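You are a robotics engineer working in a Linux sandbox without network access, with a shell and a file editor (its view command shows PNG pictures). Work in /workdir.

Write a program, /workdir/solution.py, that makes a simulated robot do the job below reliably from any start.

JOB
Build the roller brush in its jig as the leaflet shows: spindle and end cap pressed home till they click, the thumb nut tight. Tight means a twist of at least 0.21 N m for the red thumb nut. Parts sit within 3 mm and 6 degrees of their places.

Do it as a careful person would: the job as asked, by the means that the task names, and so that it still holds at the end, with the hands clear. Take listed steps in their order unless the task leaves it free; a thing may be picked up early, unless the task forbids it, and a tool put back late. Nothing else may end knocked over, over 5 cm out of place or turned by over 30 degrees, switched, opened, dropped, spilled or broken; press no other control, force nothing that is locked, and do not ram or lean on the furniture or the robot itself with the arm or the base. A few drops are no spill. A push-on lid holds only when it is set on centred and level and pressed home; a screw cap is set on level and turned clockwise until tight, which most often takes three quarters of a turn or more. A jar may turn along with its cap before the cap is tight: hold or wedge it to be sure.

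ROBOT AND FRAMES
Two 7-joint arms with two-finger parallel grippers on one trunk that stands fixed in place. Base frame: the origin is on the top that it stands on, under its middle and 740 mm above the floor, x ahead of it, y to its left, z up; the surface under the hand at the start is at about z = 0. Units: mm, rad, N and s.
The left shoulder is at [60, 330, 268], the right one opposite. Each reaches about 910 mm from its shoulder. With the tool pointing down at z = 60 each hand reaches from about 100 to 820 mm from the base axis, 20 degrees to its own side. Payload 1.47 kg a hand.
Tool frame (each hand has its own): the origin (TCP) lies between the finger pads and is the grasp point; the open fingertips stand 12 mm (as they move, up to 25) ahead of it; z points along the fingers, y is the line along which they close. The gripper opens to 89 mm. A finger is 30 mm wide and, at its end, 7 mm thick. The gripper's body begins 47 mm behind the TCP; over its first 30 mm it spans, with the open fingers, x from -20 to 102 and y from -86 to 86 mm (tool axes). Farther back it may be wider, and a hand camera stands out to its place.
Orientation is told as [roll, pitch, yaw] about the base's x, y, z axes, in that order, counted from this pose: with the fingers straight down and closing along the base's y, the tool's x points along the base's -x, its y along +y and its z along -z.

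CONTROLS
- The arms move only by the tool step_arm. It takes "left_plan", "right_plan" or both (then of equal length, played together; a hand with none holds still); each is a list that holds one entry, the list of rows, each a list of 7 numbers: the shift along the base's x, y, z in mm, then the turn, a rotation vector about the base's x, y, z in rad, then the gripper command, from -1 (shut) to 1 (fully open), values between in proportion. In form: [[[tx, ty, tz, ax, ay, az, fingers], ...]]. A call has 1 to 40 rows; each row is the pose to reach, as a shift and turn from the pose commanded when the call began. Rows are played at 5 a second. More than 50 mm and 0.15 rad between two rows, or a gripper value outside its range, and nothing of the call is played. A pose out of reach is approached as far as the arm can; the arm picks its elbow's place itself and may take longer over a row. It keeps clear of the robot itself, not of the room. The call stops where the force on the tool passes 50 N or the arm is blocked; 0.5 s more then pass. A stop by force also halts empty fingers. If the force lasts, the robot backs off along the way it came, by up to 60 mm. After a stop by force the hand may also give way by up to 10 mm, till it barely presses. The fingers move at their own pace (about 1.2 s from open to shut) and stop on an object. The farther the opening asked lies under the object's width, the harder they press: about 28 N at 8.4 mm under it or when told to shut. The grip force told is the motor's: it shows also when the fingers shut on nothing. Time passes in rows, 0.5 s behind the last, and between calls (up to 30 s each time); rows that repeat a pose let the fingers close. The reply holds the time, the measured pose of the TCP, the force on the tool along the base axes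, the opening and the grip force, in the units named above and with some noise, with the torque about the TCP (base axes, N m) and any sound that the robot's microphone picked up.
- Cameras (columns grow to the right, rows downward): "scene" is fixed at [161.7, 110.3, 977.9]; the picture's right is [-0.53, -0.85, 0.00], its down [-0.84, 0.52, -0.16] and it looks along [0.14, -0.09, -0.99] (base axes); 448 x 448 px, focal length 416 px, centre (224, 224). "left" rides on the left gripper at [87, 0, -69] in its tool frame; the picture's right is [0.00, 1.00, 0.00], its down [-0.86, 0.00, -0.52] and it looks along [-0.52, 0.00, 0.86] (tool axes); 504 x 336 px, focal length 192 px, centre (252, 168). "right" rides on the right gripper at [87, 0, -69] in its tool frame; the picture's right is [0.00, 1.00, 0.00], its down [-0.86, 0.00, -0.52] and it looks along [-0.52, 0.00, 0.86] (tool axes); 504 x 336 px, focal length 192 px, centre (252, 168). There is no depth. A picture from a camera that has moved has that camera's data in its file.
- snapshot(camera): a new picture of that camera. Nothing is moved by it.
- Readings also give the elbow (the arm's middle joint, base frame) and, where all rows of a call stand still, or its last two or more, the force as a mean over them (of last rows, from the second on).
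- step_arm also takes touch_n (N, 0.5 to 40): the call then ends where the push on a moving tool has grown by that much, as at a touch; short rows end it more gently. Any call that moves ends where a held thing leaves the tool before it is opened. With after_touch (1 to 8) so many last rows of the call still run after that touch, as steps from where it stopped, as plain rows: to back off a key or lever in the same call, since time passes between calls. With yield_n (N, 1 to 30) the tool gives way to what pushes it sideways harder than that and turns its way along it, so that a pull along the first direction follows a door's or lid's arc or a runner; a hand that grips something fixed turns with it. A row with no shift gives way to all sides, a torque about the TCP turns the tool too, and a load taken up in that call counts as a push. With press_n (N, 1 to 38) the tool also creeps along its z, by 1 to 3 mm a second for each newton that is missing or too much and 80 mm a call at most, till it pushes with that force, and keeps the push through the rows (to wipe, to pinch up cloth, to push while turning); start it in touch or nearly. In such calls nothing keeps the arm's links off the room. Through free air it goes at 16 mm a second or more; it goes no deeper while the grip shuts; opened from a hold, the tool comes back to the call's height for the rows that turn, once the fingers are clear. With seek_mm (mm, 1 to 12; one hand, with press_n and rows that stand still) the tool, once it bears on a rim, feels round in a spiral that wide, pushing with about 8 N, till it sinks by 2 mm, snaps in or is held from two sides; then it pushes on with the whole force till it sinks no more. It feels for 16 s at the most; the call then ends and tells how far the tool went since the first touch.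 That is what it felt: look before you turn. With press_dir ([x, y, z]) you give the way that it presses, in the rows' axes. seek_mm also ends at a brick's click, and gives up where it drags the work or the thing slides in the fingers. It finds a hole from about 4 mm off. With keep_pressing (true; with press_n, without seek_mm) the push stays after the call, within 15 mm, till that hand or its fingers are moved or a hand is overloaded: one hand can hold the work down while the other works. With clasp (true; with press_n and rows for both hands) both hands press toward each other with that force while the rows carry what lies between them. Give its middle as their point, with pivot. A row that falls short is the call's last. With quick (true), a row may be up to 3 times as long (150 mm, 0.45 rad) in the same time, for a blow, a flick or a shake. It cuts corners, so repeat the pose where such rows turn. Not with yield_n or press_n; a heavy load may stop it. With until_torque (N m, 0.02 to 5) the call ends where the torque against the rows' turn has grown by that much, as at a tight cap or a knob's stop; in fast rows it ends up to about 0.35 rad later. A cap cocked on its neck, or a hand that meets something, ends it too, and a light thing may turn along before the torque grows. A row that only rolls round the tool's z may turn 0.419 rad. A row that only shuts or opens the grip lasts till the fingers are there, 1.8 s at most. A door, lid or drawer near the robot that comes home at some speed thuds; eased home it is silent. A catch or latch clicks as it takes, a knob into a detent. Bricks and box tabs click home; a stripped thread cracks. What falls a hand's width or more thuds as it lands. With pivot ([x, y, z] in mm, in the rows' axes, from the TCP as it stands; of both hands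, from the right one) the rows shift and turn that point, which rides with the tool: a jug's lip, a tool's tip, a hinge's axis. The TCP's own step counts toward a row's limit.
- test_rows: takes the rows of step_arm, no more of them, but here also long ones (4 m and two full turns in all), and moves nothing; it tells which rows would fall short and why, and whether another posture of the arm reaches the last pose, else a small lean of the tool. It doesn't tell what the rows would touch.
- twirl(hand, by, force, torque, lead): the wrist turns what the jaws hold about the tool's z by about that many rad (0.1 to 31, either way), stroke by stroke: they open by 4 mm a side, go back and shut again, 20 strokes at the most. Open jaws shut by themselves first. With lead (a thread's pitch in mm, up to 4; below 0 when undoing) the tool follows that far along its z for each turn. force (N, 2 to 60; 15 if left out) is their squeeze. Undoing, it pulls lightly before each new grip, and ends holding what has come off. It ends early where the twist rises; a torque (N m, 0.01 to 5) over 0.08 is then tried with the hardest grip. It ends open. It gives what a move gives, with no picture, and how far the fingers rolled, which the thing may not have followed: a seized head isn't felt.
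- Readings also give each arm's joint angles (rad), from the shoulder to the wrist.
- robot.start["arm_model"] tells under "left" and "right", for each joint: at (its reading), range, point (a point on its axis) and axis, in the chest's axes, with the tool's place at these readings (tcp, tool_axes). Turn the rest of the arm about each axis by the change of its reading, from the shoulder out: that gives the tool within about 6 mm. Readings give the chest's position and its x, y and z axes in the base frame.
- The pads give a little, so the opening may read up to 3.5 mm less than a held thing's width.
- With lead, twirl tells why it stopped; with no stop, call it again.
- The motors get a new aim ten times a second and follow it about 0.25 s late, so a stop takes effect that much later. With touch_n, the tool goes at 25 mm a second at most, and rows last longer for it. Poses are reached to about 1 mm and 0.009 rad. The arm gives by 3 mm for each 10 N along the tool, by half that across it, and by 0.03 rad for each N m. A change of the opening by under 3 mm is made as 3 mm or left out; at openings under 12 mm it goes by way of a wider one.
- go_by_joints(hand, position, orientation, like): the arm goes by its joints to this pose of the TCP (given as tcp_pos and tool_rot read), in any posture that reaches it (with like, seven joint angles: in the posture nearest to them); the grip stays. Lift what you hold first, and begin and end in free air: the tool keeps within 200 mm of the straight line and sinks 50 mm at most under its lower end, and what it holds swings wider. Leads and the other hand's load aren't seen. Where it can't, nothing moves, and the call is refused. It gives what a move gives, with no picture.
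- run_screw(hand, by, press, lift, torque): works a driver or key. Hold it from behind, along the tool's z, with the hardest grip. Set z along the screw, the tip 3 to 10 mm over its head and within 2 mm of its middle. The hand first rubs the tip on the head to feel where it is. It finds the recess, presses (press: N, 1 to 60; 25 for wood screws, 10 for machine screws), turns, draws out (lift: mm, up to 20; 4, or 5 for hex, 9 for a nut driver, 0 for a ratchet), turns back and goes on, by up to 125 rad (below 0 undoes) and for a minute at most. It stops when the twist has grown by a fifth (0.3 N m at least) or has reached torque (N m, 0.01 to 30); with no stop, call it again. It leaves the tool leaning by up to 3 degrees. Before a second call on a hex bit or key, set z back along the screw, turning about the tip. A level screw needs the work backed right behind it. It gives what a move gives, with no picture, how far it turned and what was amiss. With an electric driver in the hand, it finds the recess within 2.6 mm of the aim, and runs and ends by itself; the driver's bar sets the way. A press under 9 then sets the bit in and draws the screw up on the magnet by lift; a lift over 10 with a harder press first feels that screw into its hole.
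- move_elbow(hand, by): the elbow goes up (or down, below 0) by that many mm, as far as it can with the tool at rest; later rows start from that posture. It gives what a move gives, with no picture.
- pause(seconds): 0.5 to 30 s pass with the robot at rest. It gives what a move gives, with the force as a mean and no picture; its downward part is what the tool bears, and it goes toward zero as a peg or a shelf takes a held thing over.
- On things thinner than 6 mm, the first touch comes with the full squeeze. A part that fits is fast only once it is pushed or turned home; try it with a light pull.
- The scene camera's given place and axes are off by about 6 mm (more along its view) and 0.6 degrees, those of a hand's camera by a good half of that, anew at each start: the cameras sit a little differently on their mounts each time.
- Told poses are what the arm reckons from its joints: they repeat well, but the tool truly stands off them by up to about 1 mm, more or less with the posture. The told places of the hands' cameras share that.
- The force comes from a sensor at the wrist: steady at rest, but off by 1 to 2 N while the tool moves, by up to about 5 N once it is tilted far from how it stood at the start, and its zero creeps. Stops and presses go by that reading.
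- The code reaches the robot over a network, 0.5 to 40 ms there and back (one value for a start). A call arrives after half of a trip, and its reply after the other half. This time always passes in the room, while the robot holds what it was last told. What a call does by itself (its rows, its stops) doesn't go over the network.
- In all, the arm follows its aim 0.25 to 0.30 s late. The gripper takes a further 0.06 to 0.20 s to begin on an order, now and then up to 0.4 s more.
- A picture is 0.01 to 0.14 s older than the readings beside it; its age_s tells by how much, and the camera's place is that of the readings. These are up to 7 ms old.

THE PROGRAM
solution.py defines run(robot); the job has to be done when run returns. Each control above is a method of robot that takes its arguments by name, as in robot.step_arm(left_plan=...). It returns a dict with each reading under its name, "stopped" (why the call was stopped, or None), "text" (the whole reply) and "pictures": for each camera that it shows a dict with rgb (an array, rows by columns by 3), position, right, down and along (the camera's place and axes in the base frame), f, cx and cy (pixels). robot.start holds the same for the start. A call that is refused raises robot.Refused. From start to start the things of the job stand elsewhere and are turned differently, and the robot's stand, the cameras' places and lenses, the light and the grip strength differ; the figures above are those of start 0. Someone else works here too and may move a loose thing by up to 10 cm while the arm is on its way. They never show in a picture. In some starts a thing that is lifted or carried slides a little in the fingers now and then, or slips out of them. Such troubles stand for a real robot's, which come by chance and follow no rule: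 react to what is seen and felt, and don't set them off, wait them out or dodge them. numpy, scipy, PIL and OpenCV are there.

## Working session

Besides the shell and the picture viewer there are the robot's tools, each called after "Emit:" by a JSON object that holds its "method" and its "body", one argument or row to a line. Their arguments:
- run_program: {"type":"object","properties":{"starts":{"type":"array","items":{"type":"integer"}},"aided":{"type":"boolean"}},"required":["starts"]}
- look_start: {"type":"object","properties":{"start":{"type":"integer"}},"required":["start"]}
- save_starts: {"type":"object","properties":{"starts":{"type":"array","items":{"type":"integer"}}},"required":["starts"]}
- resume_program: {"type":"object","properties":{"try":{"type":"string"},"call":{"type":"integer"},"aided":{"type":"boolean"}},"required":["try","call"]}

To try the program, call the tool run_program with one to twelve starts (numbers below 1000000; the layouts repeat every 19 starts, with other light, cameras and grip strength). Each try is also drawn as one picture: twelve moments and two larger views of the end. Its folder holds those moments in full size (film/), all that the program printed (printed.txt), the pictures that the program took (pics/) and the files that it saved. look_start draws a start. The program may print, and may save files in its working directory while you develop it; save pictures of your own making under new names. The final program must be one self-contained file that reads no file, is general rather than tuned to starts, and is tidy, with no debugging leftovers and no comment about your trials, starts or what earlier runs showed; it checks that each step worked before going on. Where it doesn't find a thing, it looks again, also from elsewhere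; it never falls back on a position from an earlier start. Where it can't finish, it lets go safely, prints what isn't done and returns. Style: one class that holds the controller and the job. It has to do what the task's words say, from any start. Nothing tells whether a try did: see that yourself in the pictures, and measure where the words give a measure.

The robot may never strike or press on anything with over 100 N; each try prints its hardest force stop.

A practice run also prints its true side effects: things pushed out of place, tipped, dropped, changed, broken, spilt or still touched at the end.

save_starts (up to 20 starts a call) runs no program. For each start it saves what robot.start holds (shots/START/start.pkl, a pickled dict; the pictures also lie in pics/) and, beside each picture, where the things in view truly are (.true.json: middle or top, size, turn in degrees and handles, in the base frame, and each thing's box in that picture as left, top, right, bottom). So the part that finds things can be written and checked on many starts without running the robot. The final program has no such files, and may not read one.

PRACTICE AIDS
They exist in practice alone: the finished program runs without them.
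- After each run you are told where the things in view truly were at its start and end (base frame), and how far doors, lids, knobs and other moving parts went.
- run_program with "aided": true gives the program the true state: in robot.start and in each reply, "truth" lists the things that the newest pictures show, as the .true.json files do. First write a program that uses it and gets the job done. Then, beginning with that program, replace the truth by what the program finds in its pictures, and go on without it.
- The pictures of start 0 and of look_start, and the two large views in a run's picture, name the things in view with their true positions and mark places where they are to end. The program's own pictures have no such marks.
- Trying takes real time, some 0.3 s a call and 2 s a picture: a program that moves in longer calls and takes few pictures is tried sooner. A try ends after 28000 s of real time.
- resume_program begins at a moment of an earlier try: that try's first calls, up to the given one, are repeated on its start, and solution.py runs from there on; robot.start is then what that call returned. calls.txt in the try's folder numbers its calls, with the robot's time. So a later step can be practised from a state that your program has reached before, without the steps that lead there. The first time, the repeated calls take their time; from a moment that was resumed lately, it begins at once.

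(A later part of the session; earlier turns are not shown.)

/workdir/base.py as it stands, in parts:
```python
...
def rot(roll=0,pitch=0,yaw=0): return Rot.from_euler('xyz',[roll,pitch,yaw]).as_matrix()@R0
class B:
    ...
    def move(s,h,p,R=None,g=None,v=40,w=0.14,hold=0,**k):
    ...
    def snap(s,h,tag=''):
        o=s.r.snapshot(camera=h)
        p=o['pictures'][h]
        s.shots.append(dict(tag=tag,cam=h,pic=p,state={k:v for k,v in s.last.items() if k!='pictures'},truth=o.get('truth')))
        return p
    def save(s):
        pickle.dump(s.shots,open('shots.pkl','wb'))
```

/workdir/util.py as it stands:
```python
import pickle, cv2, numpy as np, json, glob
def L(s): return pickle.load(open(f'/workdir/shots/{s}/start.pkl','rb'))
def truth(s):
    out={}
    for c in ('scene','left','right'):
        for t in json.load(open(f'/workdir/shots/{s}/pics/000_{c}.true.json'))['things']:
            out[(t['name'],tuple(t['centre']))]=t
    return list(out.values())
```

Emit:
{"method": "run_program", "body": {
  "starts": [0],
  "aided": true
}}

```text
start 0: the program ran to its end; ended at 37 s after 42 calls; force stops 0; side effects: none; picture: runs/002_start0/film.png
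truly, at the start (base frame, mm): guard disc middle [509.0, 32.0, 4.0], turned -91.0 degrees; green bristle ring middle [210.0, -161.0, 10.0], turned 121.0 degrees; brush spacer middle [122.0, 50.0, 5.0], turned 31.0 degrees; blue bristle ring middle [432.0, -10.0, 10.0], turned 158.0 degrees; brush spacer middle [225.0, -298.0, 5.0], turned 105.0 degrees; orange fin ring middle [118.0, 208.0, 10.0], turned -170.0 degrees; brush spacer middle [267.0, 118.0, 5.0], turned -105.0 degrees; blue bristle ring middle [427.0, 127.0, 10.0], turned 174.0 degrees; brush spacer middle [510.0, -108.0, 5.0], turned -174.0 degrees; green bristle ring middle [320.0, 285.0, 10.0], turned 32.0 degrees; guard disc middle [274.0, 17.0, 4.0], turned 4.0 degrees; ball bearing middle [381.0, -149.0, 40.0], turned -103.0 degrees; brush spindle middle [367.0, -207.0, 112.0], turned -103.0 degrees; red thumb nut middle [270.0, -84.0, 6.0], turned 127.0 degrees; black end cap middle [131.0, -209.0, 10.0], turned 51.0 degrees; spindle block middle [373.0, -183.0, 21.0], turned -103.0 degrees
truly, at the end (base frame, mm): guard disc middle [509.0, 32.0, 4.0], turned -91.0 degrees; green bristle ring middle [210.0, -161.0, 10.0], turned 121.0 degrees; brush spacer middle [122.0, 50.0, 5.0], turned 31.0 degrees; blue bristle ring middle [432.0, -10.0, 10.0], turned 158.0 degrees; brush spacer middle [225.0, -298.0, 5.0], turned 105.0 degrees; orange fin ring middle [118.0, 208.0, 10.0], turned -170.0 degrees; brush spacer middle [267.0, 118.0, 5.0], turned -105.0 degrees; blue bristle ring middle [427.0, 127.0, 10.0], turned 174.0 degrees; brush spacer middle [510.0, -108.0, 5.0], turned -174.0 degrees; green bristle ring middle [320.0, 285.0, 10.0], turned 32.0 degrees; guard disc middle [274.0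, 17.0, 4.0], turned 4.0 degrees; ball bearing middle [381.0, -149.0, 40.0], turned -103.0 degrees; brush spindle middle [367.0, -207.0, 112.0], turned -103.0 degrees; red thumb nut middle [270.0, -84.0, 6.0], turned 127.0 degrees; black end cap middle [131.0, -209.0, 10.0], turned 51.0 degrees; spindle block middle [373.0, -183.0, 21.0], turned -103.0 degrees
1, -1.264, -0.63, 2.328, -0.646, 1.927, -2.519]
left_elbow: [-33.9, 580.9, 397.0]
right_tcp_pos: [381.4, -88.5, 312.7]
right_tool_rot: [0.0, 0.002, 0.0]
right_ft_force: [-0.1, 0.0, 0.0]
right_torque: [-0.01, -0.01, 0.0]
right_grip_width: 88.8
right_grasp_force: 0.0
right_joint angles: [0.784, -0.264, -0.122, 2.07, -0.031, 1.335, -2.468]
right_elbow: [46.0, -353.0, 563.9]
left joints allow a turn about the tool's z of: [1.396, -6.283]
chest position: [-0.0, -0.0, 268.0]
chest axes: [[1.0, 0.0001, 0.0], [-0.0001, 1.0, 0.0], [0.0, 0.0, 1.0]]
dict_keys(['stopped', 'text', 'time_s', 'left_tcp_pos', 'left_tool_rot', 'left_ft_force', 'left_torque', 'left_grip_width', 'left_grasp_force', 'left_joint angles', 'left_elbow', 'right_tcp_pos', 'right_tool_rot', 'right_ft_force', 'right_torque', 'right_grip_width', 'right_grasp_force', 'right_joint angles', 'right_elbow', "left joints allow a turn about the tool's z of", 'chest position', 'chest axes', 'truth', 'pictures']) dict_keys([])
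time_s: 3.0
left_tcp_pos: [299.4, 399.7, 329.6]
left_tool_rot: [0.0, -0.002, 0.0]
left_ft_force: [-0.2, -0.2, 0.0]
left_torque: [0.03, -0.03, 0.0]
left_grip_width: 88.8
left_grasp_force: 0.0
left_joint angles: [1.101, -1.26, -0.632, 2.325, -0.644, 1.927, -2.517]
left_elbow: [-33.0, 580.9, 398.0]
right_tcp_pos: [480.2, 0.2, 320.0]
right_tool_rot: [0.0, -0.497, 0.002]
right_ft_force: [0.1, -0.1, -0.1]
right_torque: [0.01, -0.01, 0.03]
right_grip_width: 88.8
right_grasp_force: 0.1
right_joint angles: [0.771, -0.082, 0.012, 2.009, -0.443, 0.895, -2.136]
right_elbow: [80.0, -310.2, 563.9]
right joints allow a turn about the tool's z of: [5.236, -0.873]
chest position: [-0.0, -0.0, 268.0]
chest axes: [[1.0, 0.0, 0.0], [0.0, 1.0, 0.0], [0.0, 0.0, 1.0]]
time_s: 37.0
left_tcp_pos: [299.4, 399.6, 329.6]
left_tool_rot: [0.0, -0.002, 0.0]
left_ft_force: [-0.1, 0.0, 0.1]
left_torque: [-0.01, -0.02, 0.0]
left_grip_width: 88.8
left_grasp_force: 0.2
left_joint angles: [1.101, -1.258, -0.632, 2.325, -0.644, 1.927, -2.517]
left_elbow: [-33.0, 580.9, 398.0]
right_tcp_pos: [240.0, -161.0, 200.4]
right_tool_rot: [0.004, 0.0, 0.0]
right_ft_force: [0.1, 0.2, 0.0]
right_torque: [-0.02, 0.01, 0.01]
right_grip_width: 88.8
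right_grasp_force: 0.1
right_joint angles: [1.529, -1.016, -0.644, 2.742, -0.55, 1.346, -1.854]
right_elbow: [82.1, -558.1, 458.0]
right joints allow a turn about the tool's z of: [6.283, -1.92]
chest position: [-0.0, -0.0, 268.0]
chest axes: [[1.0, 0.0, 0.0], [0.0, 1.0, 0.0], [0.0, 0.0, 1.0]]
```

```bash
cd /workdir; ls runs/002_start0 runs/002_start0/*/; cat runs/002_start0/calls.txt | head -8; cut -c1-1500 runs/002_start0/printed.txt | head -3; python3 -c "
from util import *
S=pickle.load(open('runs/002_start0/shots.pkl','rb'))
ims=[cv2.resize(s['pic']['rgb'][::-1,::-1,::-1],None,fx=1.3,fy=1.3,interpolation=cv2.INTER_CUBIC) for s in S]
print(len(ims))
cv2.imwrite('v/a.png',np.vstack([np.hstack([ims[1],ims[2],ims[3]]),np.hstack([ims[6],ims[5],ims[4]])]))
cv2.imwrite('v/b.png',np.vstack([np.hstack(ims[7+3*i:10+3*i]) for i in range(3)]))
"
```

```text
runs/002_start0:
calls.txt
film
film.png
pics
printed.txt
shots.pkl
solution.py

runs/002_start0/film/:
00_0s.png
01_5s.png
02_5s.png
03_12s.png
04_17s.png
05_17s.png
06_23s.png
07_23s.png
08_28s.png
09_34s.png
10_34s.png
11_37s.png

runs/002_start0/pics/:
000_left.json
000_left.png
000_right.json
000_right.png
000_scene.json
000_scene.png
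003_right.json
003_right.png
006_right.json
006_right.png
008_right.json
008_right.png
010_right.json
010_right.png
012_right.json
012_right.png
015_right.json
015_right.png
017_right.json
017_right.png
019_right.json
019_right.png
021_right.json
021_right.png
024_right.json
024_right.png
027_right.json
027_right.png
029_right.json
029_right.png
032_right.json
032_right.png
035_right.json
035_right.png
037_right.json
037_right.png
040_right.json
040_right.png
045_right.json
045_right.png
047_right.json
047_right.png
1 1.6 s step_arm
2 3.0 s step_arm
3 3.0 s snapshot
4 5.1 s step_arm
5 5.1 s snapshot
6 7.1 s step_arm
7 7.1 s snapshot
8 8.3 s step_arm
[{'name': 'guard disc', 'centre': [509.0, 32.0, 4.0], 'size': [54.0, 54.0, 8.0], 'yaw': -91.0, 'tilt': 0, 'foot_top_z': [0.0, 8.0]}, {'name': 'green bristle ring', 'centre': [210.0, -161.0, 10.0], 'size': [52.0, 53.0, 20.0], 'yaw': 121.0, 'tilt': 0, 'foot_top_z': [0.0, 20.0]}, {'name': 'brush spacer', 'centre': [122.0, 50.0, 5.0], 'size': [30.0, 30.0, 10.0], 'yaw': 31.0, 'tilt': 0, 'foot_top_z': [0.0, 10.0]}, {'name': 'blue bristle ring', 'centre': [432.0, -10.0, 10.0], 'size': [52.0, 53.0, 20.0], 'yaw': 158.0, 'tilt': 0, 'foot_top_z': [0.0, 20.0]}, {'name': 'brush spacer', 'centre': [225.0, -298.0, 5.0], 'size': [30.0, 30.0, 10.0], 'yaw': 105.0, 'tilt': 0, 'foot_top_z': [0.0, 10.0]}, {'name': 'orange fin ring', 'centre': [118.0, 208.0, 10.0], 'size': [52.0, 53.0, 20.0], 'yaw': -170.0, 'tilt': 0, 'foot_top_z': [0.0, 20.0]}, {'name': 'brush spacer', 'centre': [267.0, 118.0, 5.0], 'size': [30.0, 30.0, 10.0], 'yaw': -105.0, 'tilt': 0, 'foot_top_z': [0.0, 10.0]}, {'name': 'blue bristle ring', 'centre': [427.0, 127.0, 10.0], 'size': [52.0, 53.0, 20.0], 'yaw': 174.0, 'tilt': 0, 'foot_top_z': [0.0, 20.0]}, {'name': 'brush spacer', 'centre':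 [510.0, -108.0, 5.0], 'size': [30.0, 30.0, 10.0], 'yaw': -174.0, 'tilt': 0, 'foot_top_z': [0.0, 10.0]}, {'name': 'green bristle ring', 'centre': [320.0, 285.0, 10.0], 'size': [52.0, 53.0, 20.0], 'yaw': 32.0, 'tilt': 0, 'foot_top_z': [0.0, 20.0]}, {'name': 'guard disc', 'centre': [274.0, 17.0, 4.0], 'size': [54.0, 54.0, 8.0], 'yaw': 4.0, 'tilt': 0
time_s: 1.6
left_tcp_pos: [298.5, 400.1, 329.5]
18
```

View /workdir/v/a.png

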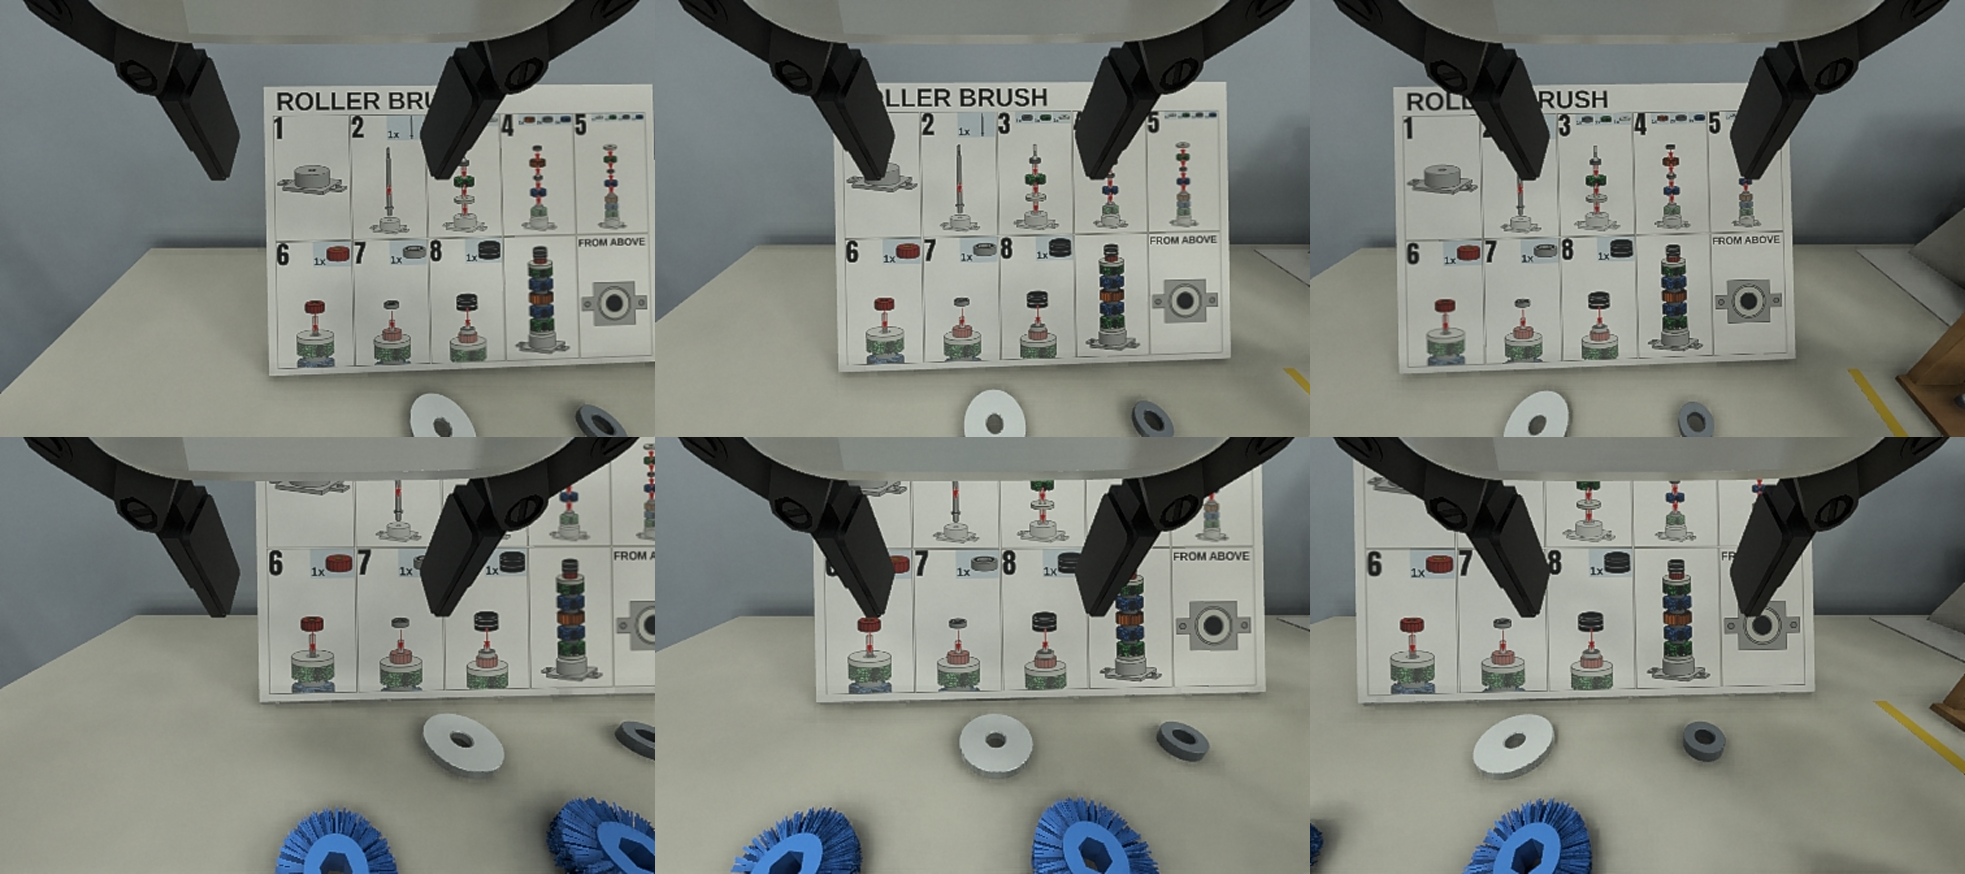

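View /workdir/v/b.png

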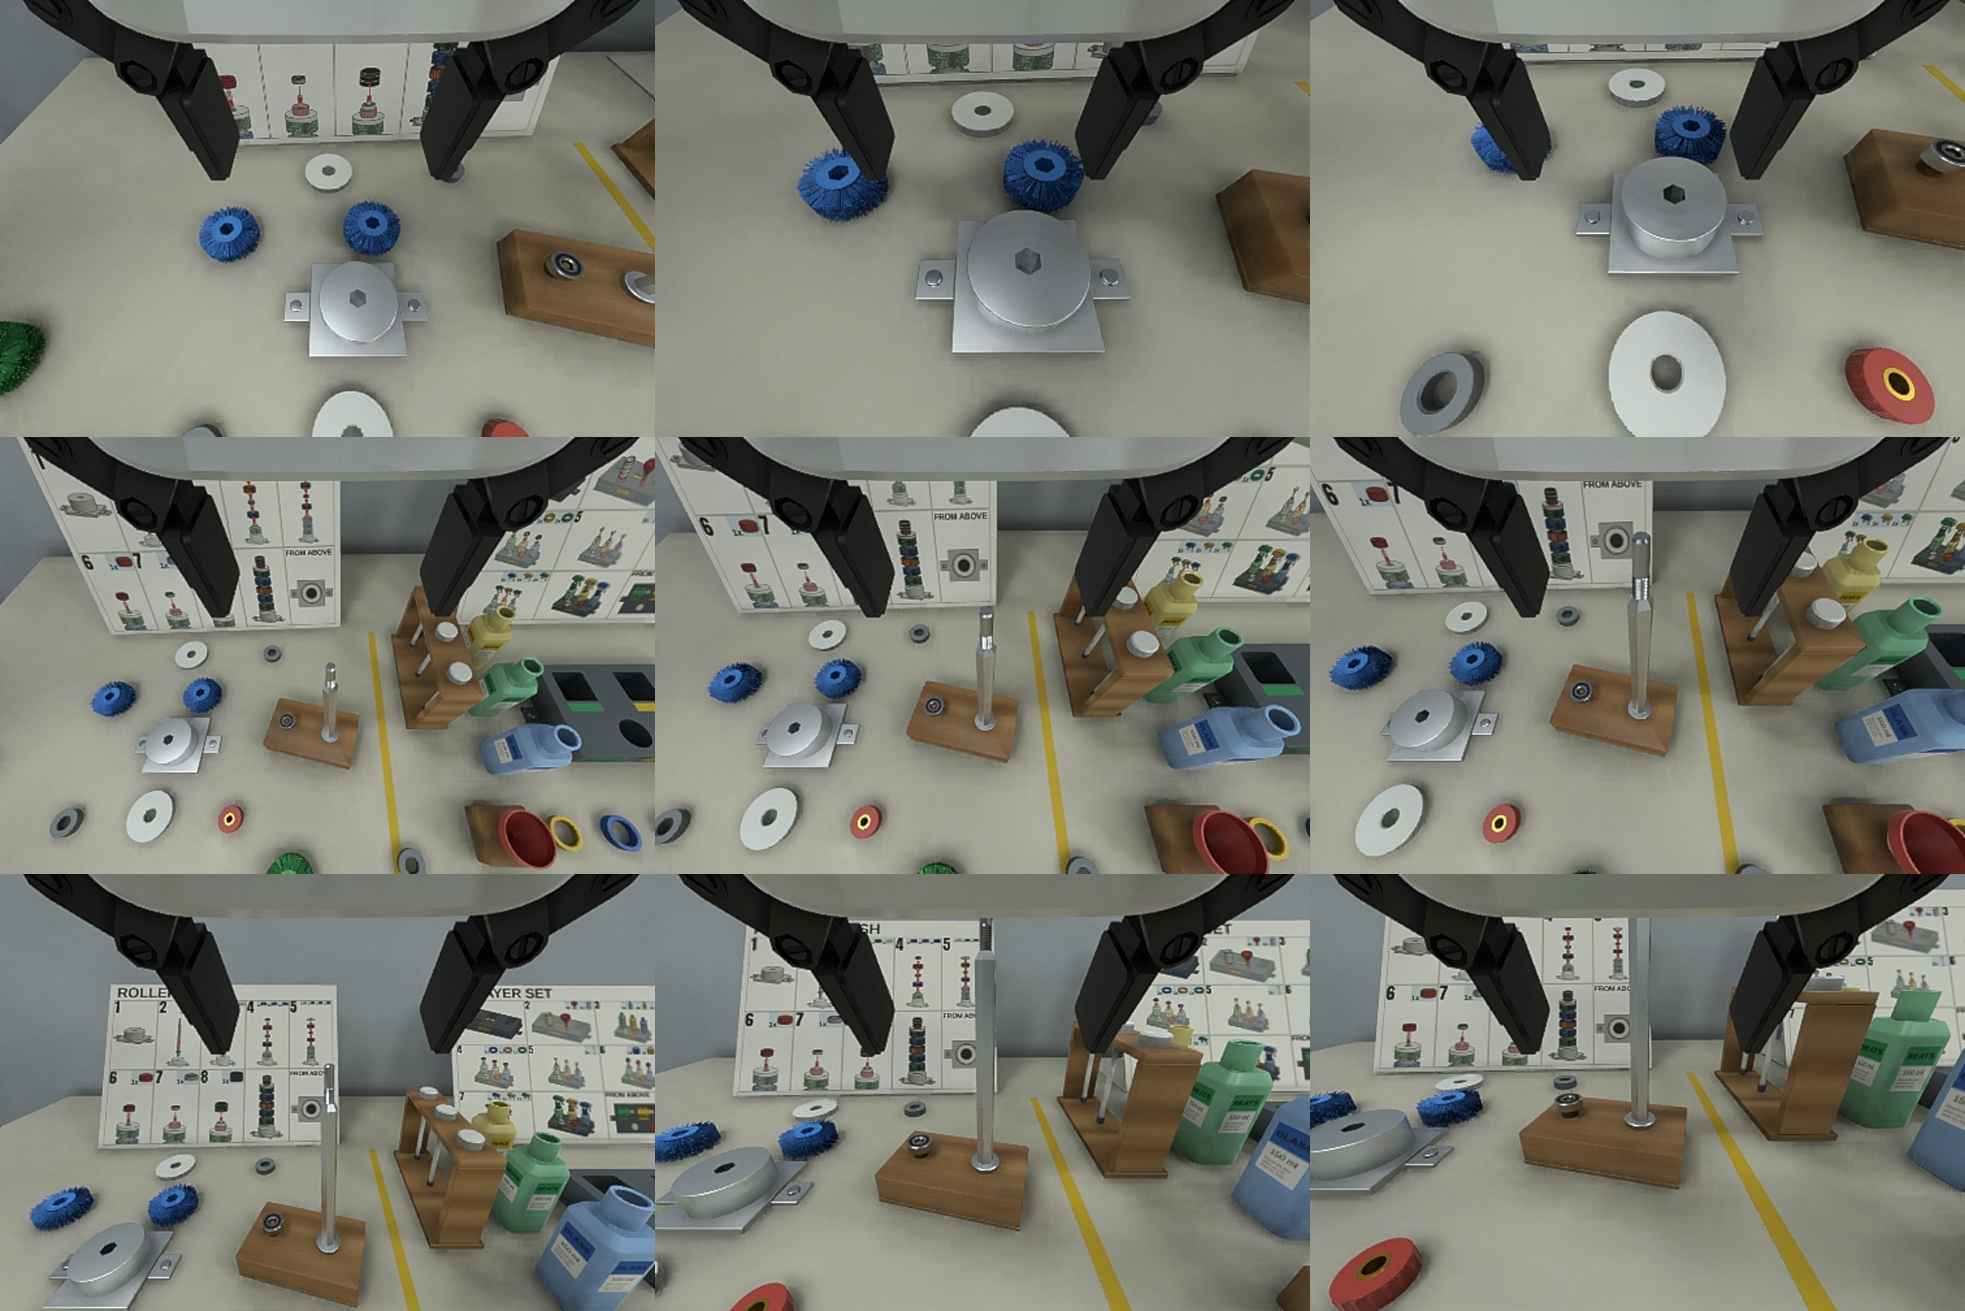

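```bash
cd /workdir; cat > e1.py <<'E'
def run(robot):
    b=B(robot)
    h='right'
    o=b.move('left',[300,400,330])
    o=b.move(h,[480,0,320],rot(0,-0.5,0))
    # close views of the upper and lower panels
    for y in (-125,-50,30,100):
        b.move(h,[655,y,255],rot(0,-0.75,0)); b.snap(h,'leaf')
    for y in (170,100,30,-50):
        b.move(h,[590,y,150],rot(0,-0.75,0)); b.snap(h,'leaf')
    b.move(h,[400,-50,300],rot())
    b.save()
E
cat base.py e1.py > solution.py; python3 -c "
from util import *
for s in (1,7,18):
  print([t for t in truth(s) if 'leaf' in t['name']])
"
```

```text
[{'name': 'roller brush leaflet', 'centre': [600.0, 32.0, 133.0], 'size': [420.0, 193.0, 265.0], 'yaw': -93.0, 'tilt': 0, 'foot_top_z': [0.0, 265.0], 'box': [25, 132, 387, 336]}]
[{'name': 'roller brush leaflet', 'centre': [598.0, 114.0, 133.0], 'size': [420.0, 193.0, 265.0], 'yaw': -88.0, 'tilt': 0, 'foot_top_z': [0.0, 265.0], 'box': [183, 114, 470, 272]}]
[{'name': 'roller brush leaflet', 'centre': [619.0, 110.0, 133.0], 'size': [420.0, 193.0, 265.0], 'yaw': -90.0, 'tilt': 0, 'foot_top_z': [0.0, 265.0], 'box': [161, 169, 418, 304]}]
```

```bash
cd /workdir; cat >> util.py <<'E'
def ray(p,u,v):
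    d=p['along']+p['right']*(u-p['cx'])/p['f']+p['down']*(v-p['cy'])/p['f']
    return p['position'],d/np.linalg.norm(d)
def tri(rs):
    A=np.zeros((3,3));b=np.zeros(3)
    for o,d in rs:
        M=np.eye(3)-np.outer(d,d);A+=M;b+=M@o
    return np.linalg.solve(A,b)
def proj(p,X):
    d=np.asarray(X,float)-p['position']; z=d@p['along']
    return np.stack([p['cx']+p['f']*(d@p['right'])/z,p['cy']+p['f']*(d@p['down'])/z],-1)
def load(r): return pickle.load(open(glob.glob(f'/workdir/runs/{r:03d}_*/shots.pkl')[0],'rb'))
def grid(ims,n):
    h=max(i.shape[0] for i in ims);w=max(i.shape[1] for i in ims)
    out=np.zeros((h*((len(ims)+n-1)//n),w*min(n,len(ims)),3),np.uint8)
    for k,i in enumerate(ims):
        if i.ndim==2: i=np.dstack([i]*3)
        out[k//n*h:k//n*h+i.shape[0],k%n*w:k%n*w+i.shape[1]]=i
    return out
def show(name,ims,n=3,s=1):
    g=grid(ims,n)
    if s!=1: g=cv2.resize(g,None,fx=s,fy=s,interpolation=cv2.INTER_CUBIC if s>1 else cv2.INTER_AREA)
    cv2.imwrite(f'/workdir/v/{name}.png',g[:,:,::-1])
E
python3 -c "
from util import *
S=load(2)
f=lambda x,y:(504-x/1.3,336-y/1.3)
print(tri([ray(S[1]['pic'],*f(264,86)),ray(S[3]['pic'],*f(1394-1310,86))]))
print(tri([ray(S[1]['pic'],*f(269,375)),ray(S[3]['pic'],*f(1399-1310,373))]))
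print(tri([ray(S[2]['pic'],*f(1226-655,82)),ray(S[3]['pic'],*f(1790-1310,83))]))
print(tri([ray(S[2]['pic'],*f(1231-655,358)),ray(S[3]['pic'],*f(1795-1310,358))]))
"
```

```text
[706.08459671 195.8687083  259.53031981]
[ 5.54072004e+02  1.90084399e+02 -3.55749023e-01]
[ 728.77787182 -232.29911712  259.46203917]
[ 566.47281501 -228.5191182     2.92621989]
```

```bash
cd /workdir; cat > e1.py <<'E'
CAM=np.array([87,0,-69.])
def run(robot):
    b=B(robot)
    h='right'
    o=b.move('left',[300,400,330])
    R=rot(0,-0.49,0.04)
    o=b.move(h,[480,0,320],R)
    n=np.array([-.86,0,.51])
    for P in ([690,-20,215],[692,-100,215],[696,-180,215],[620,-110,95],[615,60,95]):
        c=np.array(P)+150*n
        b.move(h,c-R@CAM,R,hold=1); b.snap(h,'leaf')
    b.move(h,[400,-50,300],rot())
    b.save()
E
cat base.py e1.py > solution.py
```

```text
(no output)
```

Emit:
{"method": "run_program", "body": {
  "starts": [0]
}}

```text
start 0: the program ran to its end; ended at 13 s after 13 calls; force stops 0; side effects: none; picture: runs/003_start0/film.png
truly, at the start (base frame, mm): guard disc middle [509.0, 32.0, 4.0], turned -91.0 degrees; green bristle ring middle [210.0, -161.0, 10.0], turned 121.0 degrees; brush spacer middle [122.0, 50.0, 5.0], turned 31.0 degrees; blue bristle ring middle [432.0, -10.0, 10.0], turned 158.0 degrees; brush spacer middle [225.0, -298.0, 5.0], turned 105.0 degrees; orange fin ring middle [118.0, 208.0, 10.0], turned -170.0 degrees; brush spacer middle [267.0, 118.0, 5.0], turned -105.0 degrees; blue bristle ring middle [427.0, 127.0, 10.0], turned 174.0 degrees; brush spacer middle [510.0, -108.0, 5.0], turned -174.0 degrees; green bristle ring middle [320.0, 285.0, 10.0], turned 32.0 degrees; guard disc middle [274.0, 17.0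, 4.0], turned 4.0 degrees; ball bearing middle [381.0, -149.0, 40.0], turned -103.0 degrees; brush spindle middle [367.0, -207.0, 112.0], turned -103.0 degrees; red thumb nut middle [270.0, -84.0, 6.0], turned 127.0 degrees; black end cap middle [131.0, -209.0, 10.0], turned 51.0 degrees; spindle block middle [373.0, -183.0, 21.0], turned -103.0 degrees
truly, at the end (base frame, mm): guard disc middle [509.0, 32.0, 4.0], turned -91.0 degrees; green bristle ring middle [210.0, -161.0, 10.0], turned 121.0 degrees; brush spacer middle [122.0, 50.0, 5.0], turned 31.0 degrees; blue bristle ring middle [432.0, -10.0, 10.0], turned 158.0 degrees; brush spacer middle [225.0, -298.0, 5.0], turned 105.0 degrees; orange fin ring middle [118.0, 208.0, 10.0], turned -170.0 degrees; brush spacer middle [267.0, 118.0, 5.0], turned -105.0 degrees; blue bristle ring middle [427.0, 127.0, 10.0], turned 174.0 degrees; brush spacer middle [510.0, -108.0, 5.0], turned -174.0 degrees; green bristle ring middle [320.0, 285.0, 10.0], turned 32.0 degrees; guard disc middle [274.0, 17.0, 4.0], turned 4.0 degrees; ball bearing middle [381.0, -149.0, 40.0], turned -103.0 degrees; brush spindle middle [367.0, -207.0, 112.0], turned -103.0 degrees; red thumb nut middle [270.0, -84.0, 6.0], turned 127.0 degrees; black end cap middle [131.0, -209.0, 10.0], turned 51.0 degrees; spindle block middle [373.0, -183.0, 21.0], turned -103.0 degrees
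```

```bash
cd /workdir; python3 -c "
from util import *
S=load(3)
show('a',[s['pic']['rgb'][::-1,::-1][70:,130:380] for s in S[:4]],2,3.4)
"
```

```text
(no output)
```

View /workdir/v/a.png

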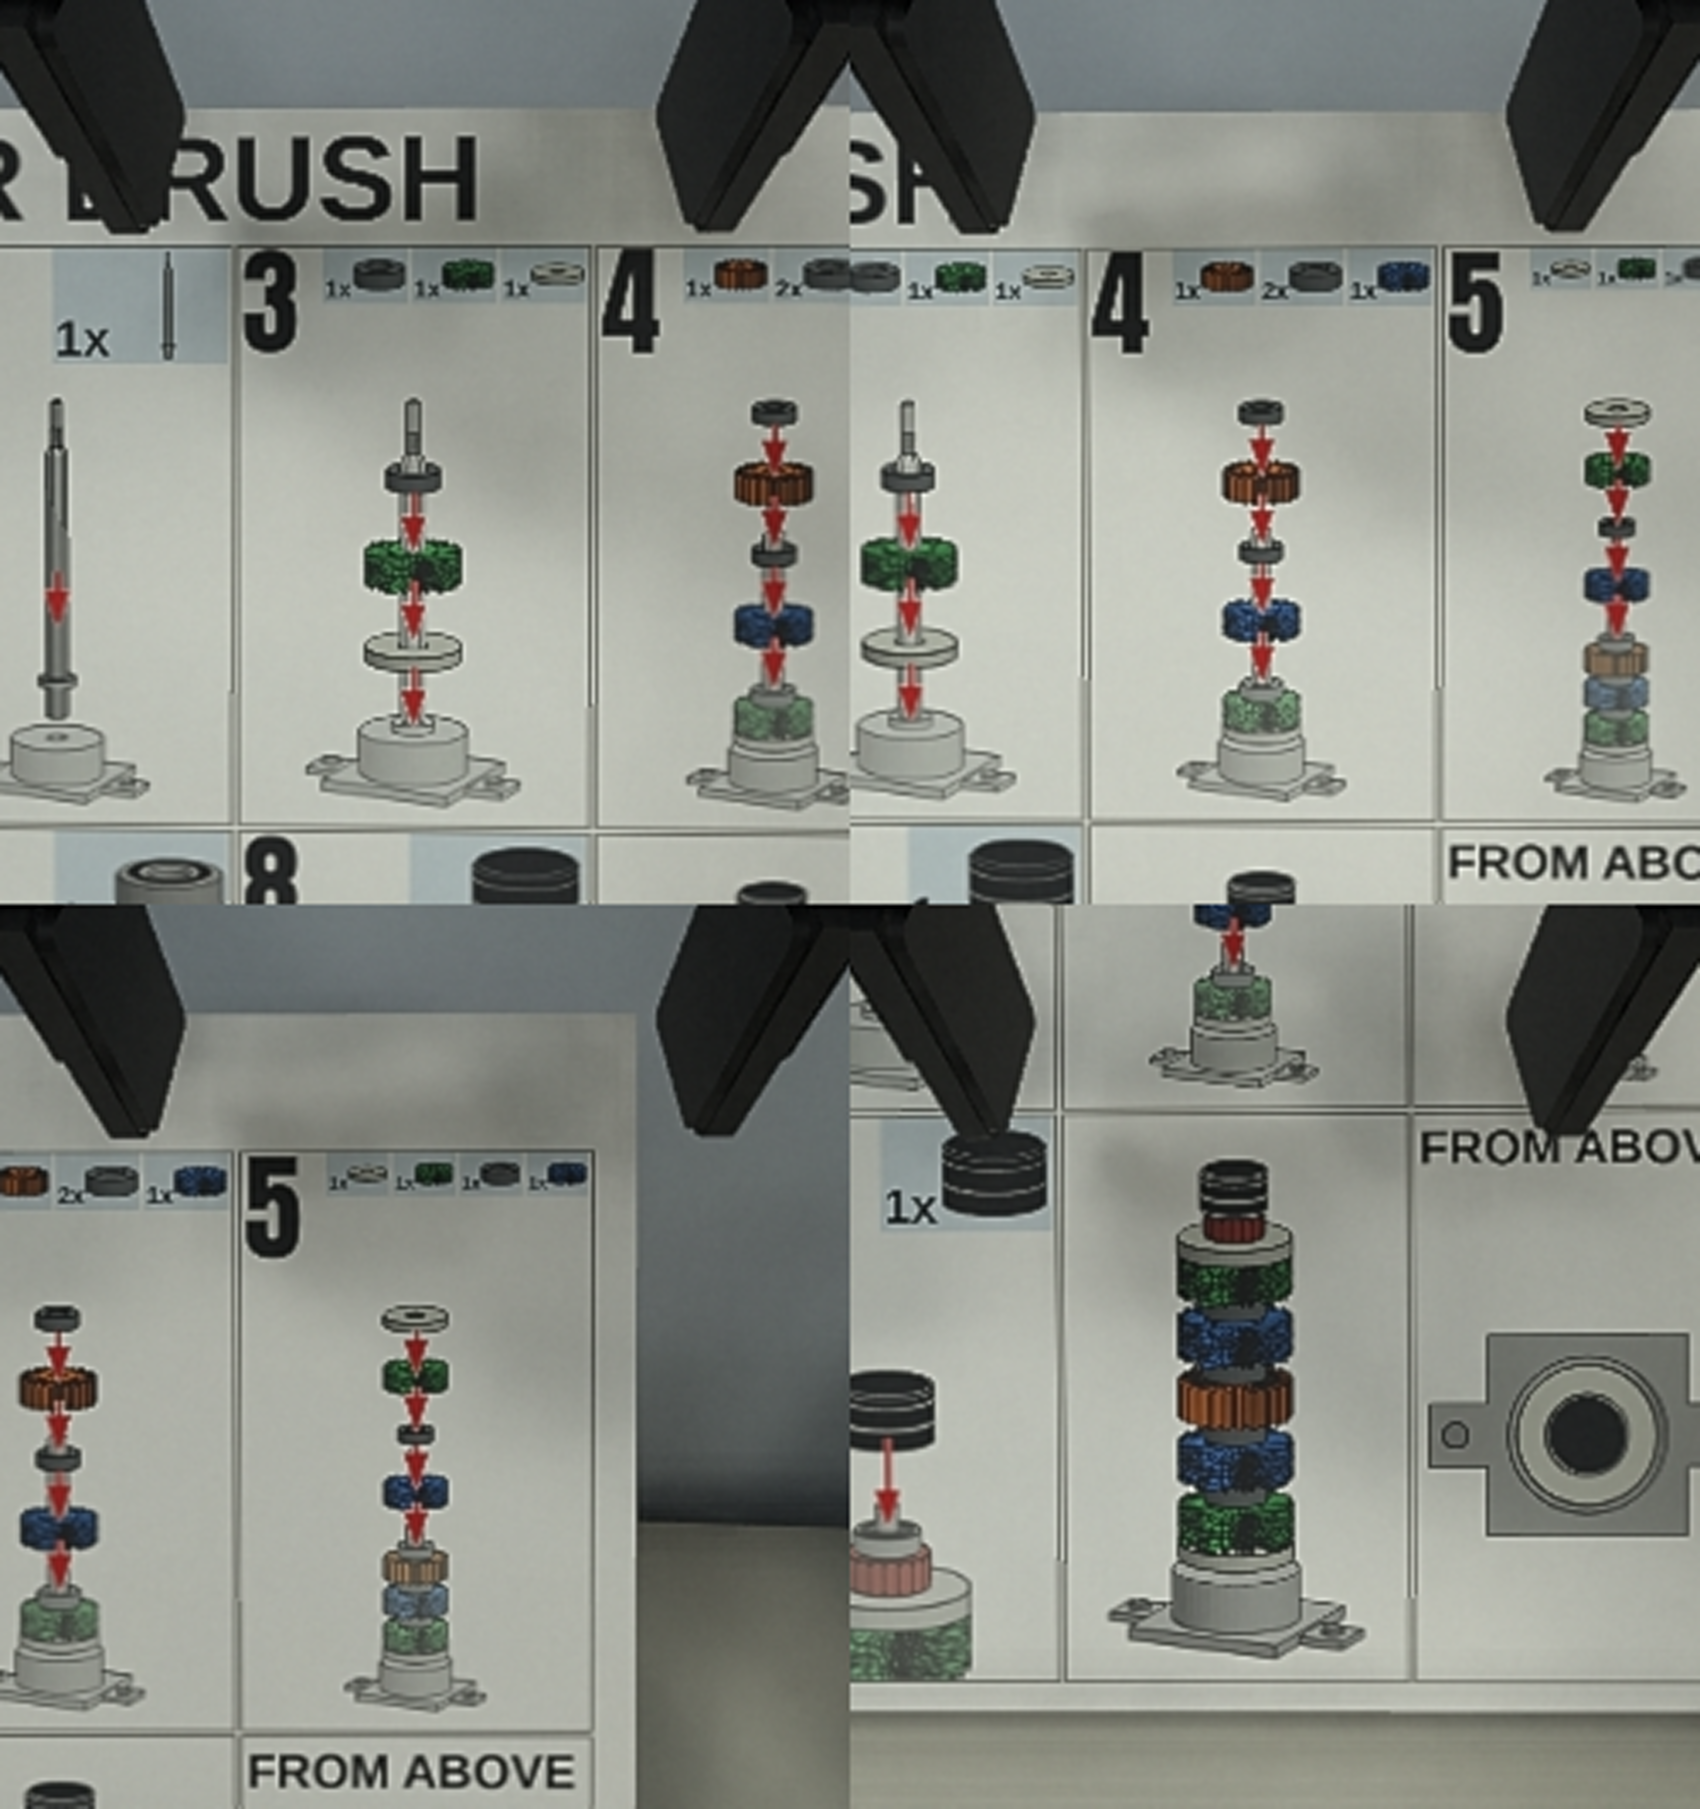

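```bash
cd /workdir; cat > e1.py <<'E'
CAM=np.array([87,0,-69.])
def run(robot):
    b=B(robot)
    h='right'
    o=b.move('left',[300,450,330])
    print(robot.test_rows(right_plan=[[[0,0,-100,0,0,0,1],[900,0,-100,0,0,0,1],[0,0,-100,0,0,2,1]]]))
    P=np.array([427,127,20.])
    b.move(h,[400,100,300],rot())
    for yaw,off,pitch in [(0,(0,0,25),0),(0,(60,0,40),0),(0,(40,50,70),0),(0,(40,-50,70),0),(-0.8,(30,0,40),0),(-1.57,(0,0,30),0),(-1.57,(70,0,60),0),(-1.57,(0,0,40),-0.5),(-2.3,(30,0,40),0),(-3.14,(0,0,30),0),(-3.14,(70,0,60),0),(-3.14,(0,0,40),-0.5),(-4,(30,0,40),0),(-4.7,(10,0,40),0)]:
        R=rot(0,pitch,yaw)
        b.move(h,P+Rot.from_euler('z',yaw).apply(off),R,hold=2); b.snap(h,'cal')
    for yaw in (-4,-2,0):
        b.move(h,[400,60,150],rot(0,0,yaw))
    b.move(h,[400,30,70],rot(),hold=2); b.snap(h,'jig')
    b.move(h,[440,10,70],rot(),hold=2); b.snap(h,'jig')
    b.move(h,[370,10,50],rot(),hold=2); b.snap(h,'jig')
    b.move(h,[370,10,300],rot(),hold=2)
    # spindle from the side, fingers level
    b.move(h,[280,-100,300],rot(0,-0.9,-0.9),hold=2); b.snap(h,'sp')
    b.move(h,[340,-173,240],rot(0,-0.9,-0.9),hold=2); b.snap(h,'sp')
    b.move(h,[367,-207,240],rot(0,-0.9,-0.9),hold=2); b.snap(h,'sp')
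    b.move(h,[367,-207,240],rot(0,0,-0.9),hold=2); b.snap(h,'sp')
    b.move(h,[385,-230,200],rot(0,0,-0.9),hold=2); b.snap(h,'sp')
    b.move(h,[385,-230,260],rot(0,0,-0.9),hold=2)
    b.move(h,[385,-149,260],rot(0,0,-1.57),hold=2)
    b.move(h,[381,-149,70],rot(0,0,-1.57),hold=2) if False else None
    # the right hand seen by the left camera
    b.move(h,[400,-30,150],rot(0,0,0),hold=2)
    b.move('left',[400,150,330],rot(0,-1.0,-1.2),hold=2)
    for yaw in (0,-1.57,-3.14):
        b.move(h,[400,-30,200],rot(0,0,yaw),hold=2); b.snap('left','hand')
    b.save()
E
cat base.py e1.py > solution.py
```

```text
(no output)
```

Emit:
{"method": "run_program", "body": {
  "starts": [0],
  "aided": true
}}

```text
start 0: the program ran to its end; ended at 74 s after 61 calls; force stops 0; side effects: none; picture: runs/004_start0/film.png
truly, at the start (base frame, mm): guard disc middle [509.0, 32.0, 4.0], turned -91.0 degrees; green bristle ring middle [210.0, -161.0, 10.0], turned 121.0 degrees; brush spacer middle [122.0, 50.0, 5.0], turned 31.0 degrees; blue bristle ring middle [432.0, -10.0, 10.0], turned 158.0 degrees; brush spacer middle [225.0, -298.0, 5.0], turned 105.0 degrees; orange fin ring middle [118.0, 208.0, 10.0], turned -170.0 degrees; brush spacer middle [267.0, 118.0, 5.0], turned -105.0 degrees; blue bristle ring middle [427.0, 127.0, 10.0], turned 174.0 degrees; brush spacer middle [510.0, -108.0, 5.0], turned -174.0 degrees; green bristle ring middle [320.0, 285.0, 10.0], turned 32.0 degrees; guard disc middle [274.0, 17.0, 4.0], turned 4.0 degrees; ball bearing middle [381.0, -149.0, 40.0], turned -103.0 degrees; brush spindle middle [367.0, -207.0, 112.0], turned -103.0 degrees; red thumb nut middle [270.0, -84.0, 6.0], turned 127.0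 degrees; black end cap middle [131.0, -209.0, 10.0], turned 51.0 degrees; spindle block middle [373.0, -183.0, 21.0], turned -103.0 degrees
truly, at the end (base frame, mm): guard disc middle [509.0, 32.0, 4.0], turned -91.0 degrees; green bristle ring middle [210.0, -161.0, 10.0], turned 121.0 degrees; brush spacer middle [122.0, 50.0, 5.0], turned 31.0 degrees; blue bristle ring middle [432.0, -10.0, 10.0], turned 158.0 degrees; brush spacer middle [225.0, -298.0, 5.0], turned 105.0 degrees; orange fin ring middle [118.0, 208.0, 10.0], turned -170.0 degrees; brush spacer middle [267.0, 118.0, 5.0], turned -105.0 degrees; blue bristle ring middle [427.0, 127.0, 10.0], turned 174.0 degrees; brush spacer middle [510.0, -108.0, 5.0], turned -174.0 degrees; green bristle ring middle [320.0, 285.0, 10.0], turned 32.0 degrees; guard disc middle [274.0, 17.0, 4.0], turned 4.0 degrees; ball bearing middle [381.0, -149.0, 40.0], turned -103.0 degrees; brush spindle middle [367.0, -207.0, 112.0], turned -103.0 degrees; red thumb nut middle [270.0, -84.0, 6.0], turned 127.0 degrees; black end cap middle [131.0, -209.0, 10.0], turned 51.0 degrees; spindle block middle [373.0, -183.0, 21.0], turned -103.0 degrees
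hed; short by 569.0 mm and 0.0 rad; another posture of the arm reaches the last pose)', 'right hand would fall short': 'row 2, 3 (row 2: the arm is stretched; short by 569.0 mm and 0.0 rad; another posture of the arm reaches the last pose)', 'truth': [{'name': 'guard disc', 'centre': [509.0, 32.0, 4.0], 'size': [54.0, 54.0, 8.0], 'yaw': -91.0, 'tilt': 0, 'foot_top_z': [0.0, 8.0]}, {'name': 'green bristle ring', 'centre': [210.0, -161.0, 10.0], 'size': [52.0, 53.0, 20.0], 'yaw': 121.0, 'tilt': 0, 'foot_top_z': [0.0, 20.0]}, {'name': 'brush spacer', 'centre': [122.0, 50.0, 5.0], 'size': [30.0, 30.0, 10.0], 'yaw': 31.0, 'tilt': 0, 'foot_top_z': [0.0, 10.0]}, {'name': 'blue bristle ring', 'centre': [432.0, -10.0, 10.0], 'size': [52.0, 53.0, 20.0], 'yaw': 158.0, 'tilt': 0, 'foot_top_z': [0.0, 20.0]}, {'name': 'brush spacer', 'centre': [225.0, -298.0, 5.0], 'size': [30.0, 30.0, 10.0], 'yaw': 105.0, 'tilt': 0, 'foot_top_z': [0.0, 10.0]}, {'name': 'orange fin ring', 'centre': [118.0, 208.0, 10.0], 'size': [52.0, 53.0, 20.0], 'yaw': -170.0, 'tilt': 0, 'foot_top_z': [0.0, 20.0]}, {'name': 'brush spacer', 'centre': [267.0, 118.0, 5.0], 'size': [30.0, 30.0, 10.0], 'yaw': -105.0, 'tilt': 0, 'foot_top_z': [0.0, 10.0]}, {'name': 'blue bristle ring', 'centre': [427.0, 127.0, 10.0], 'size': [52.0, 53.0, 20.0], 'yaw': 174.0, 'tilt': 0, 'foot_top_z': [0.0, 20.0]}, {'name': 'brush spacer', 'centre': [510.0, -108.0, 5.0], 'size': [30.0, 30.0, 10.0], 'yaw': -174.0, 'tilt': 0, 'foot_top_z': [0.0, 10.0]}, {'name': 'green bristle ring', 'centre': [320.0, 285.0, 10.0], 'size': [52.0, 53.0, 20.0], 'yaw': 32.0, 'tilt': 0, 'foot_top_z': [0.0, 20.0]}, {'name': 'guard disc', 'centre': [274.0, 17.0, 4.0], 'size': [54.0, 54.0, 8.0], 'yaw': 4.0, 'tilt': 0, 'foot_top_z': [0.0, 8.0]}, {'name': 'ball bearing',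 'centre': [381.0, -149.0, 40.0], 'size': [22.0, 22.0, 7.0], 'yaw': -103.0, 'tilt': 0, 'foot_top_z': [36.0, 43.0]}, {'name': 'brush spindle', 'centre': [367.0, -207.0, 112.0], 'size': [24.0, 24.0, 212.0], 'yaw': -103.0, 'tilt': 0, 'foot_top_z': [6.0, 218.0]}, {'name': 'red thumb nut', 'centre': [270.0, -84.0, 6.0], 'size': [28.0, 28.0, 12.0], 'yaw': 127.0, 'tilt': 0, 'foot_top_z': [0.0, 12.0]}, {'name': 'black end cap', 'centre': [131.0, -209.0, 10.0], 'size': [32.0, 32.0, 19.0], 'yaw': 51.0, 'tilt': 0, 'foot_top_z': [0.0, 19.0]}, {'name': 'spindle block', 'centre': [373.0, -183.0, 21.0], 'size': [120.0, 70.0, 41.0], 'yaw': -103.0, 'tilt': 0, 'foot_top_z': [0.0, 41.0]}], 'pictures': {}}
```

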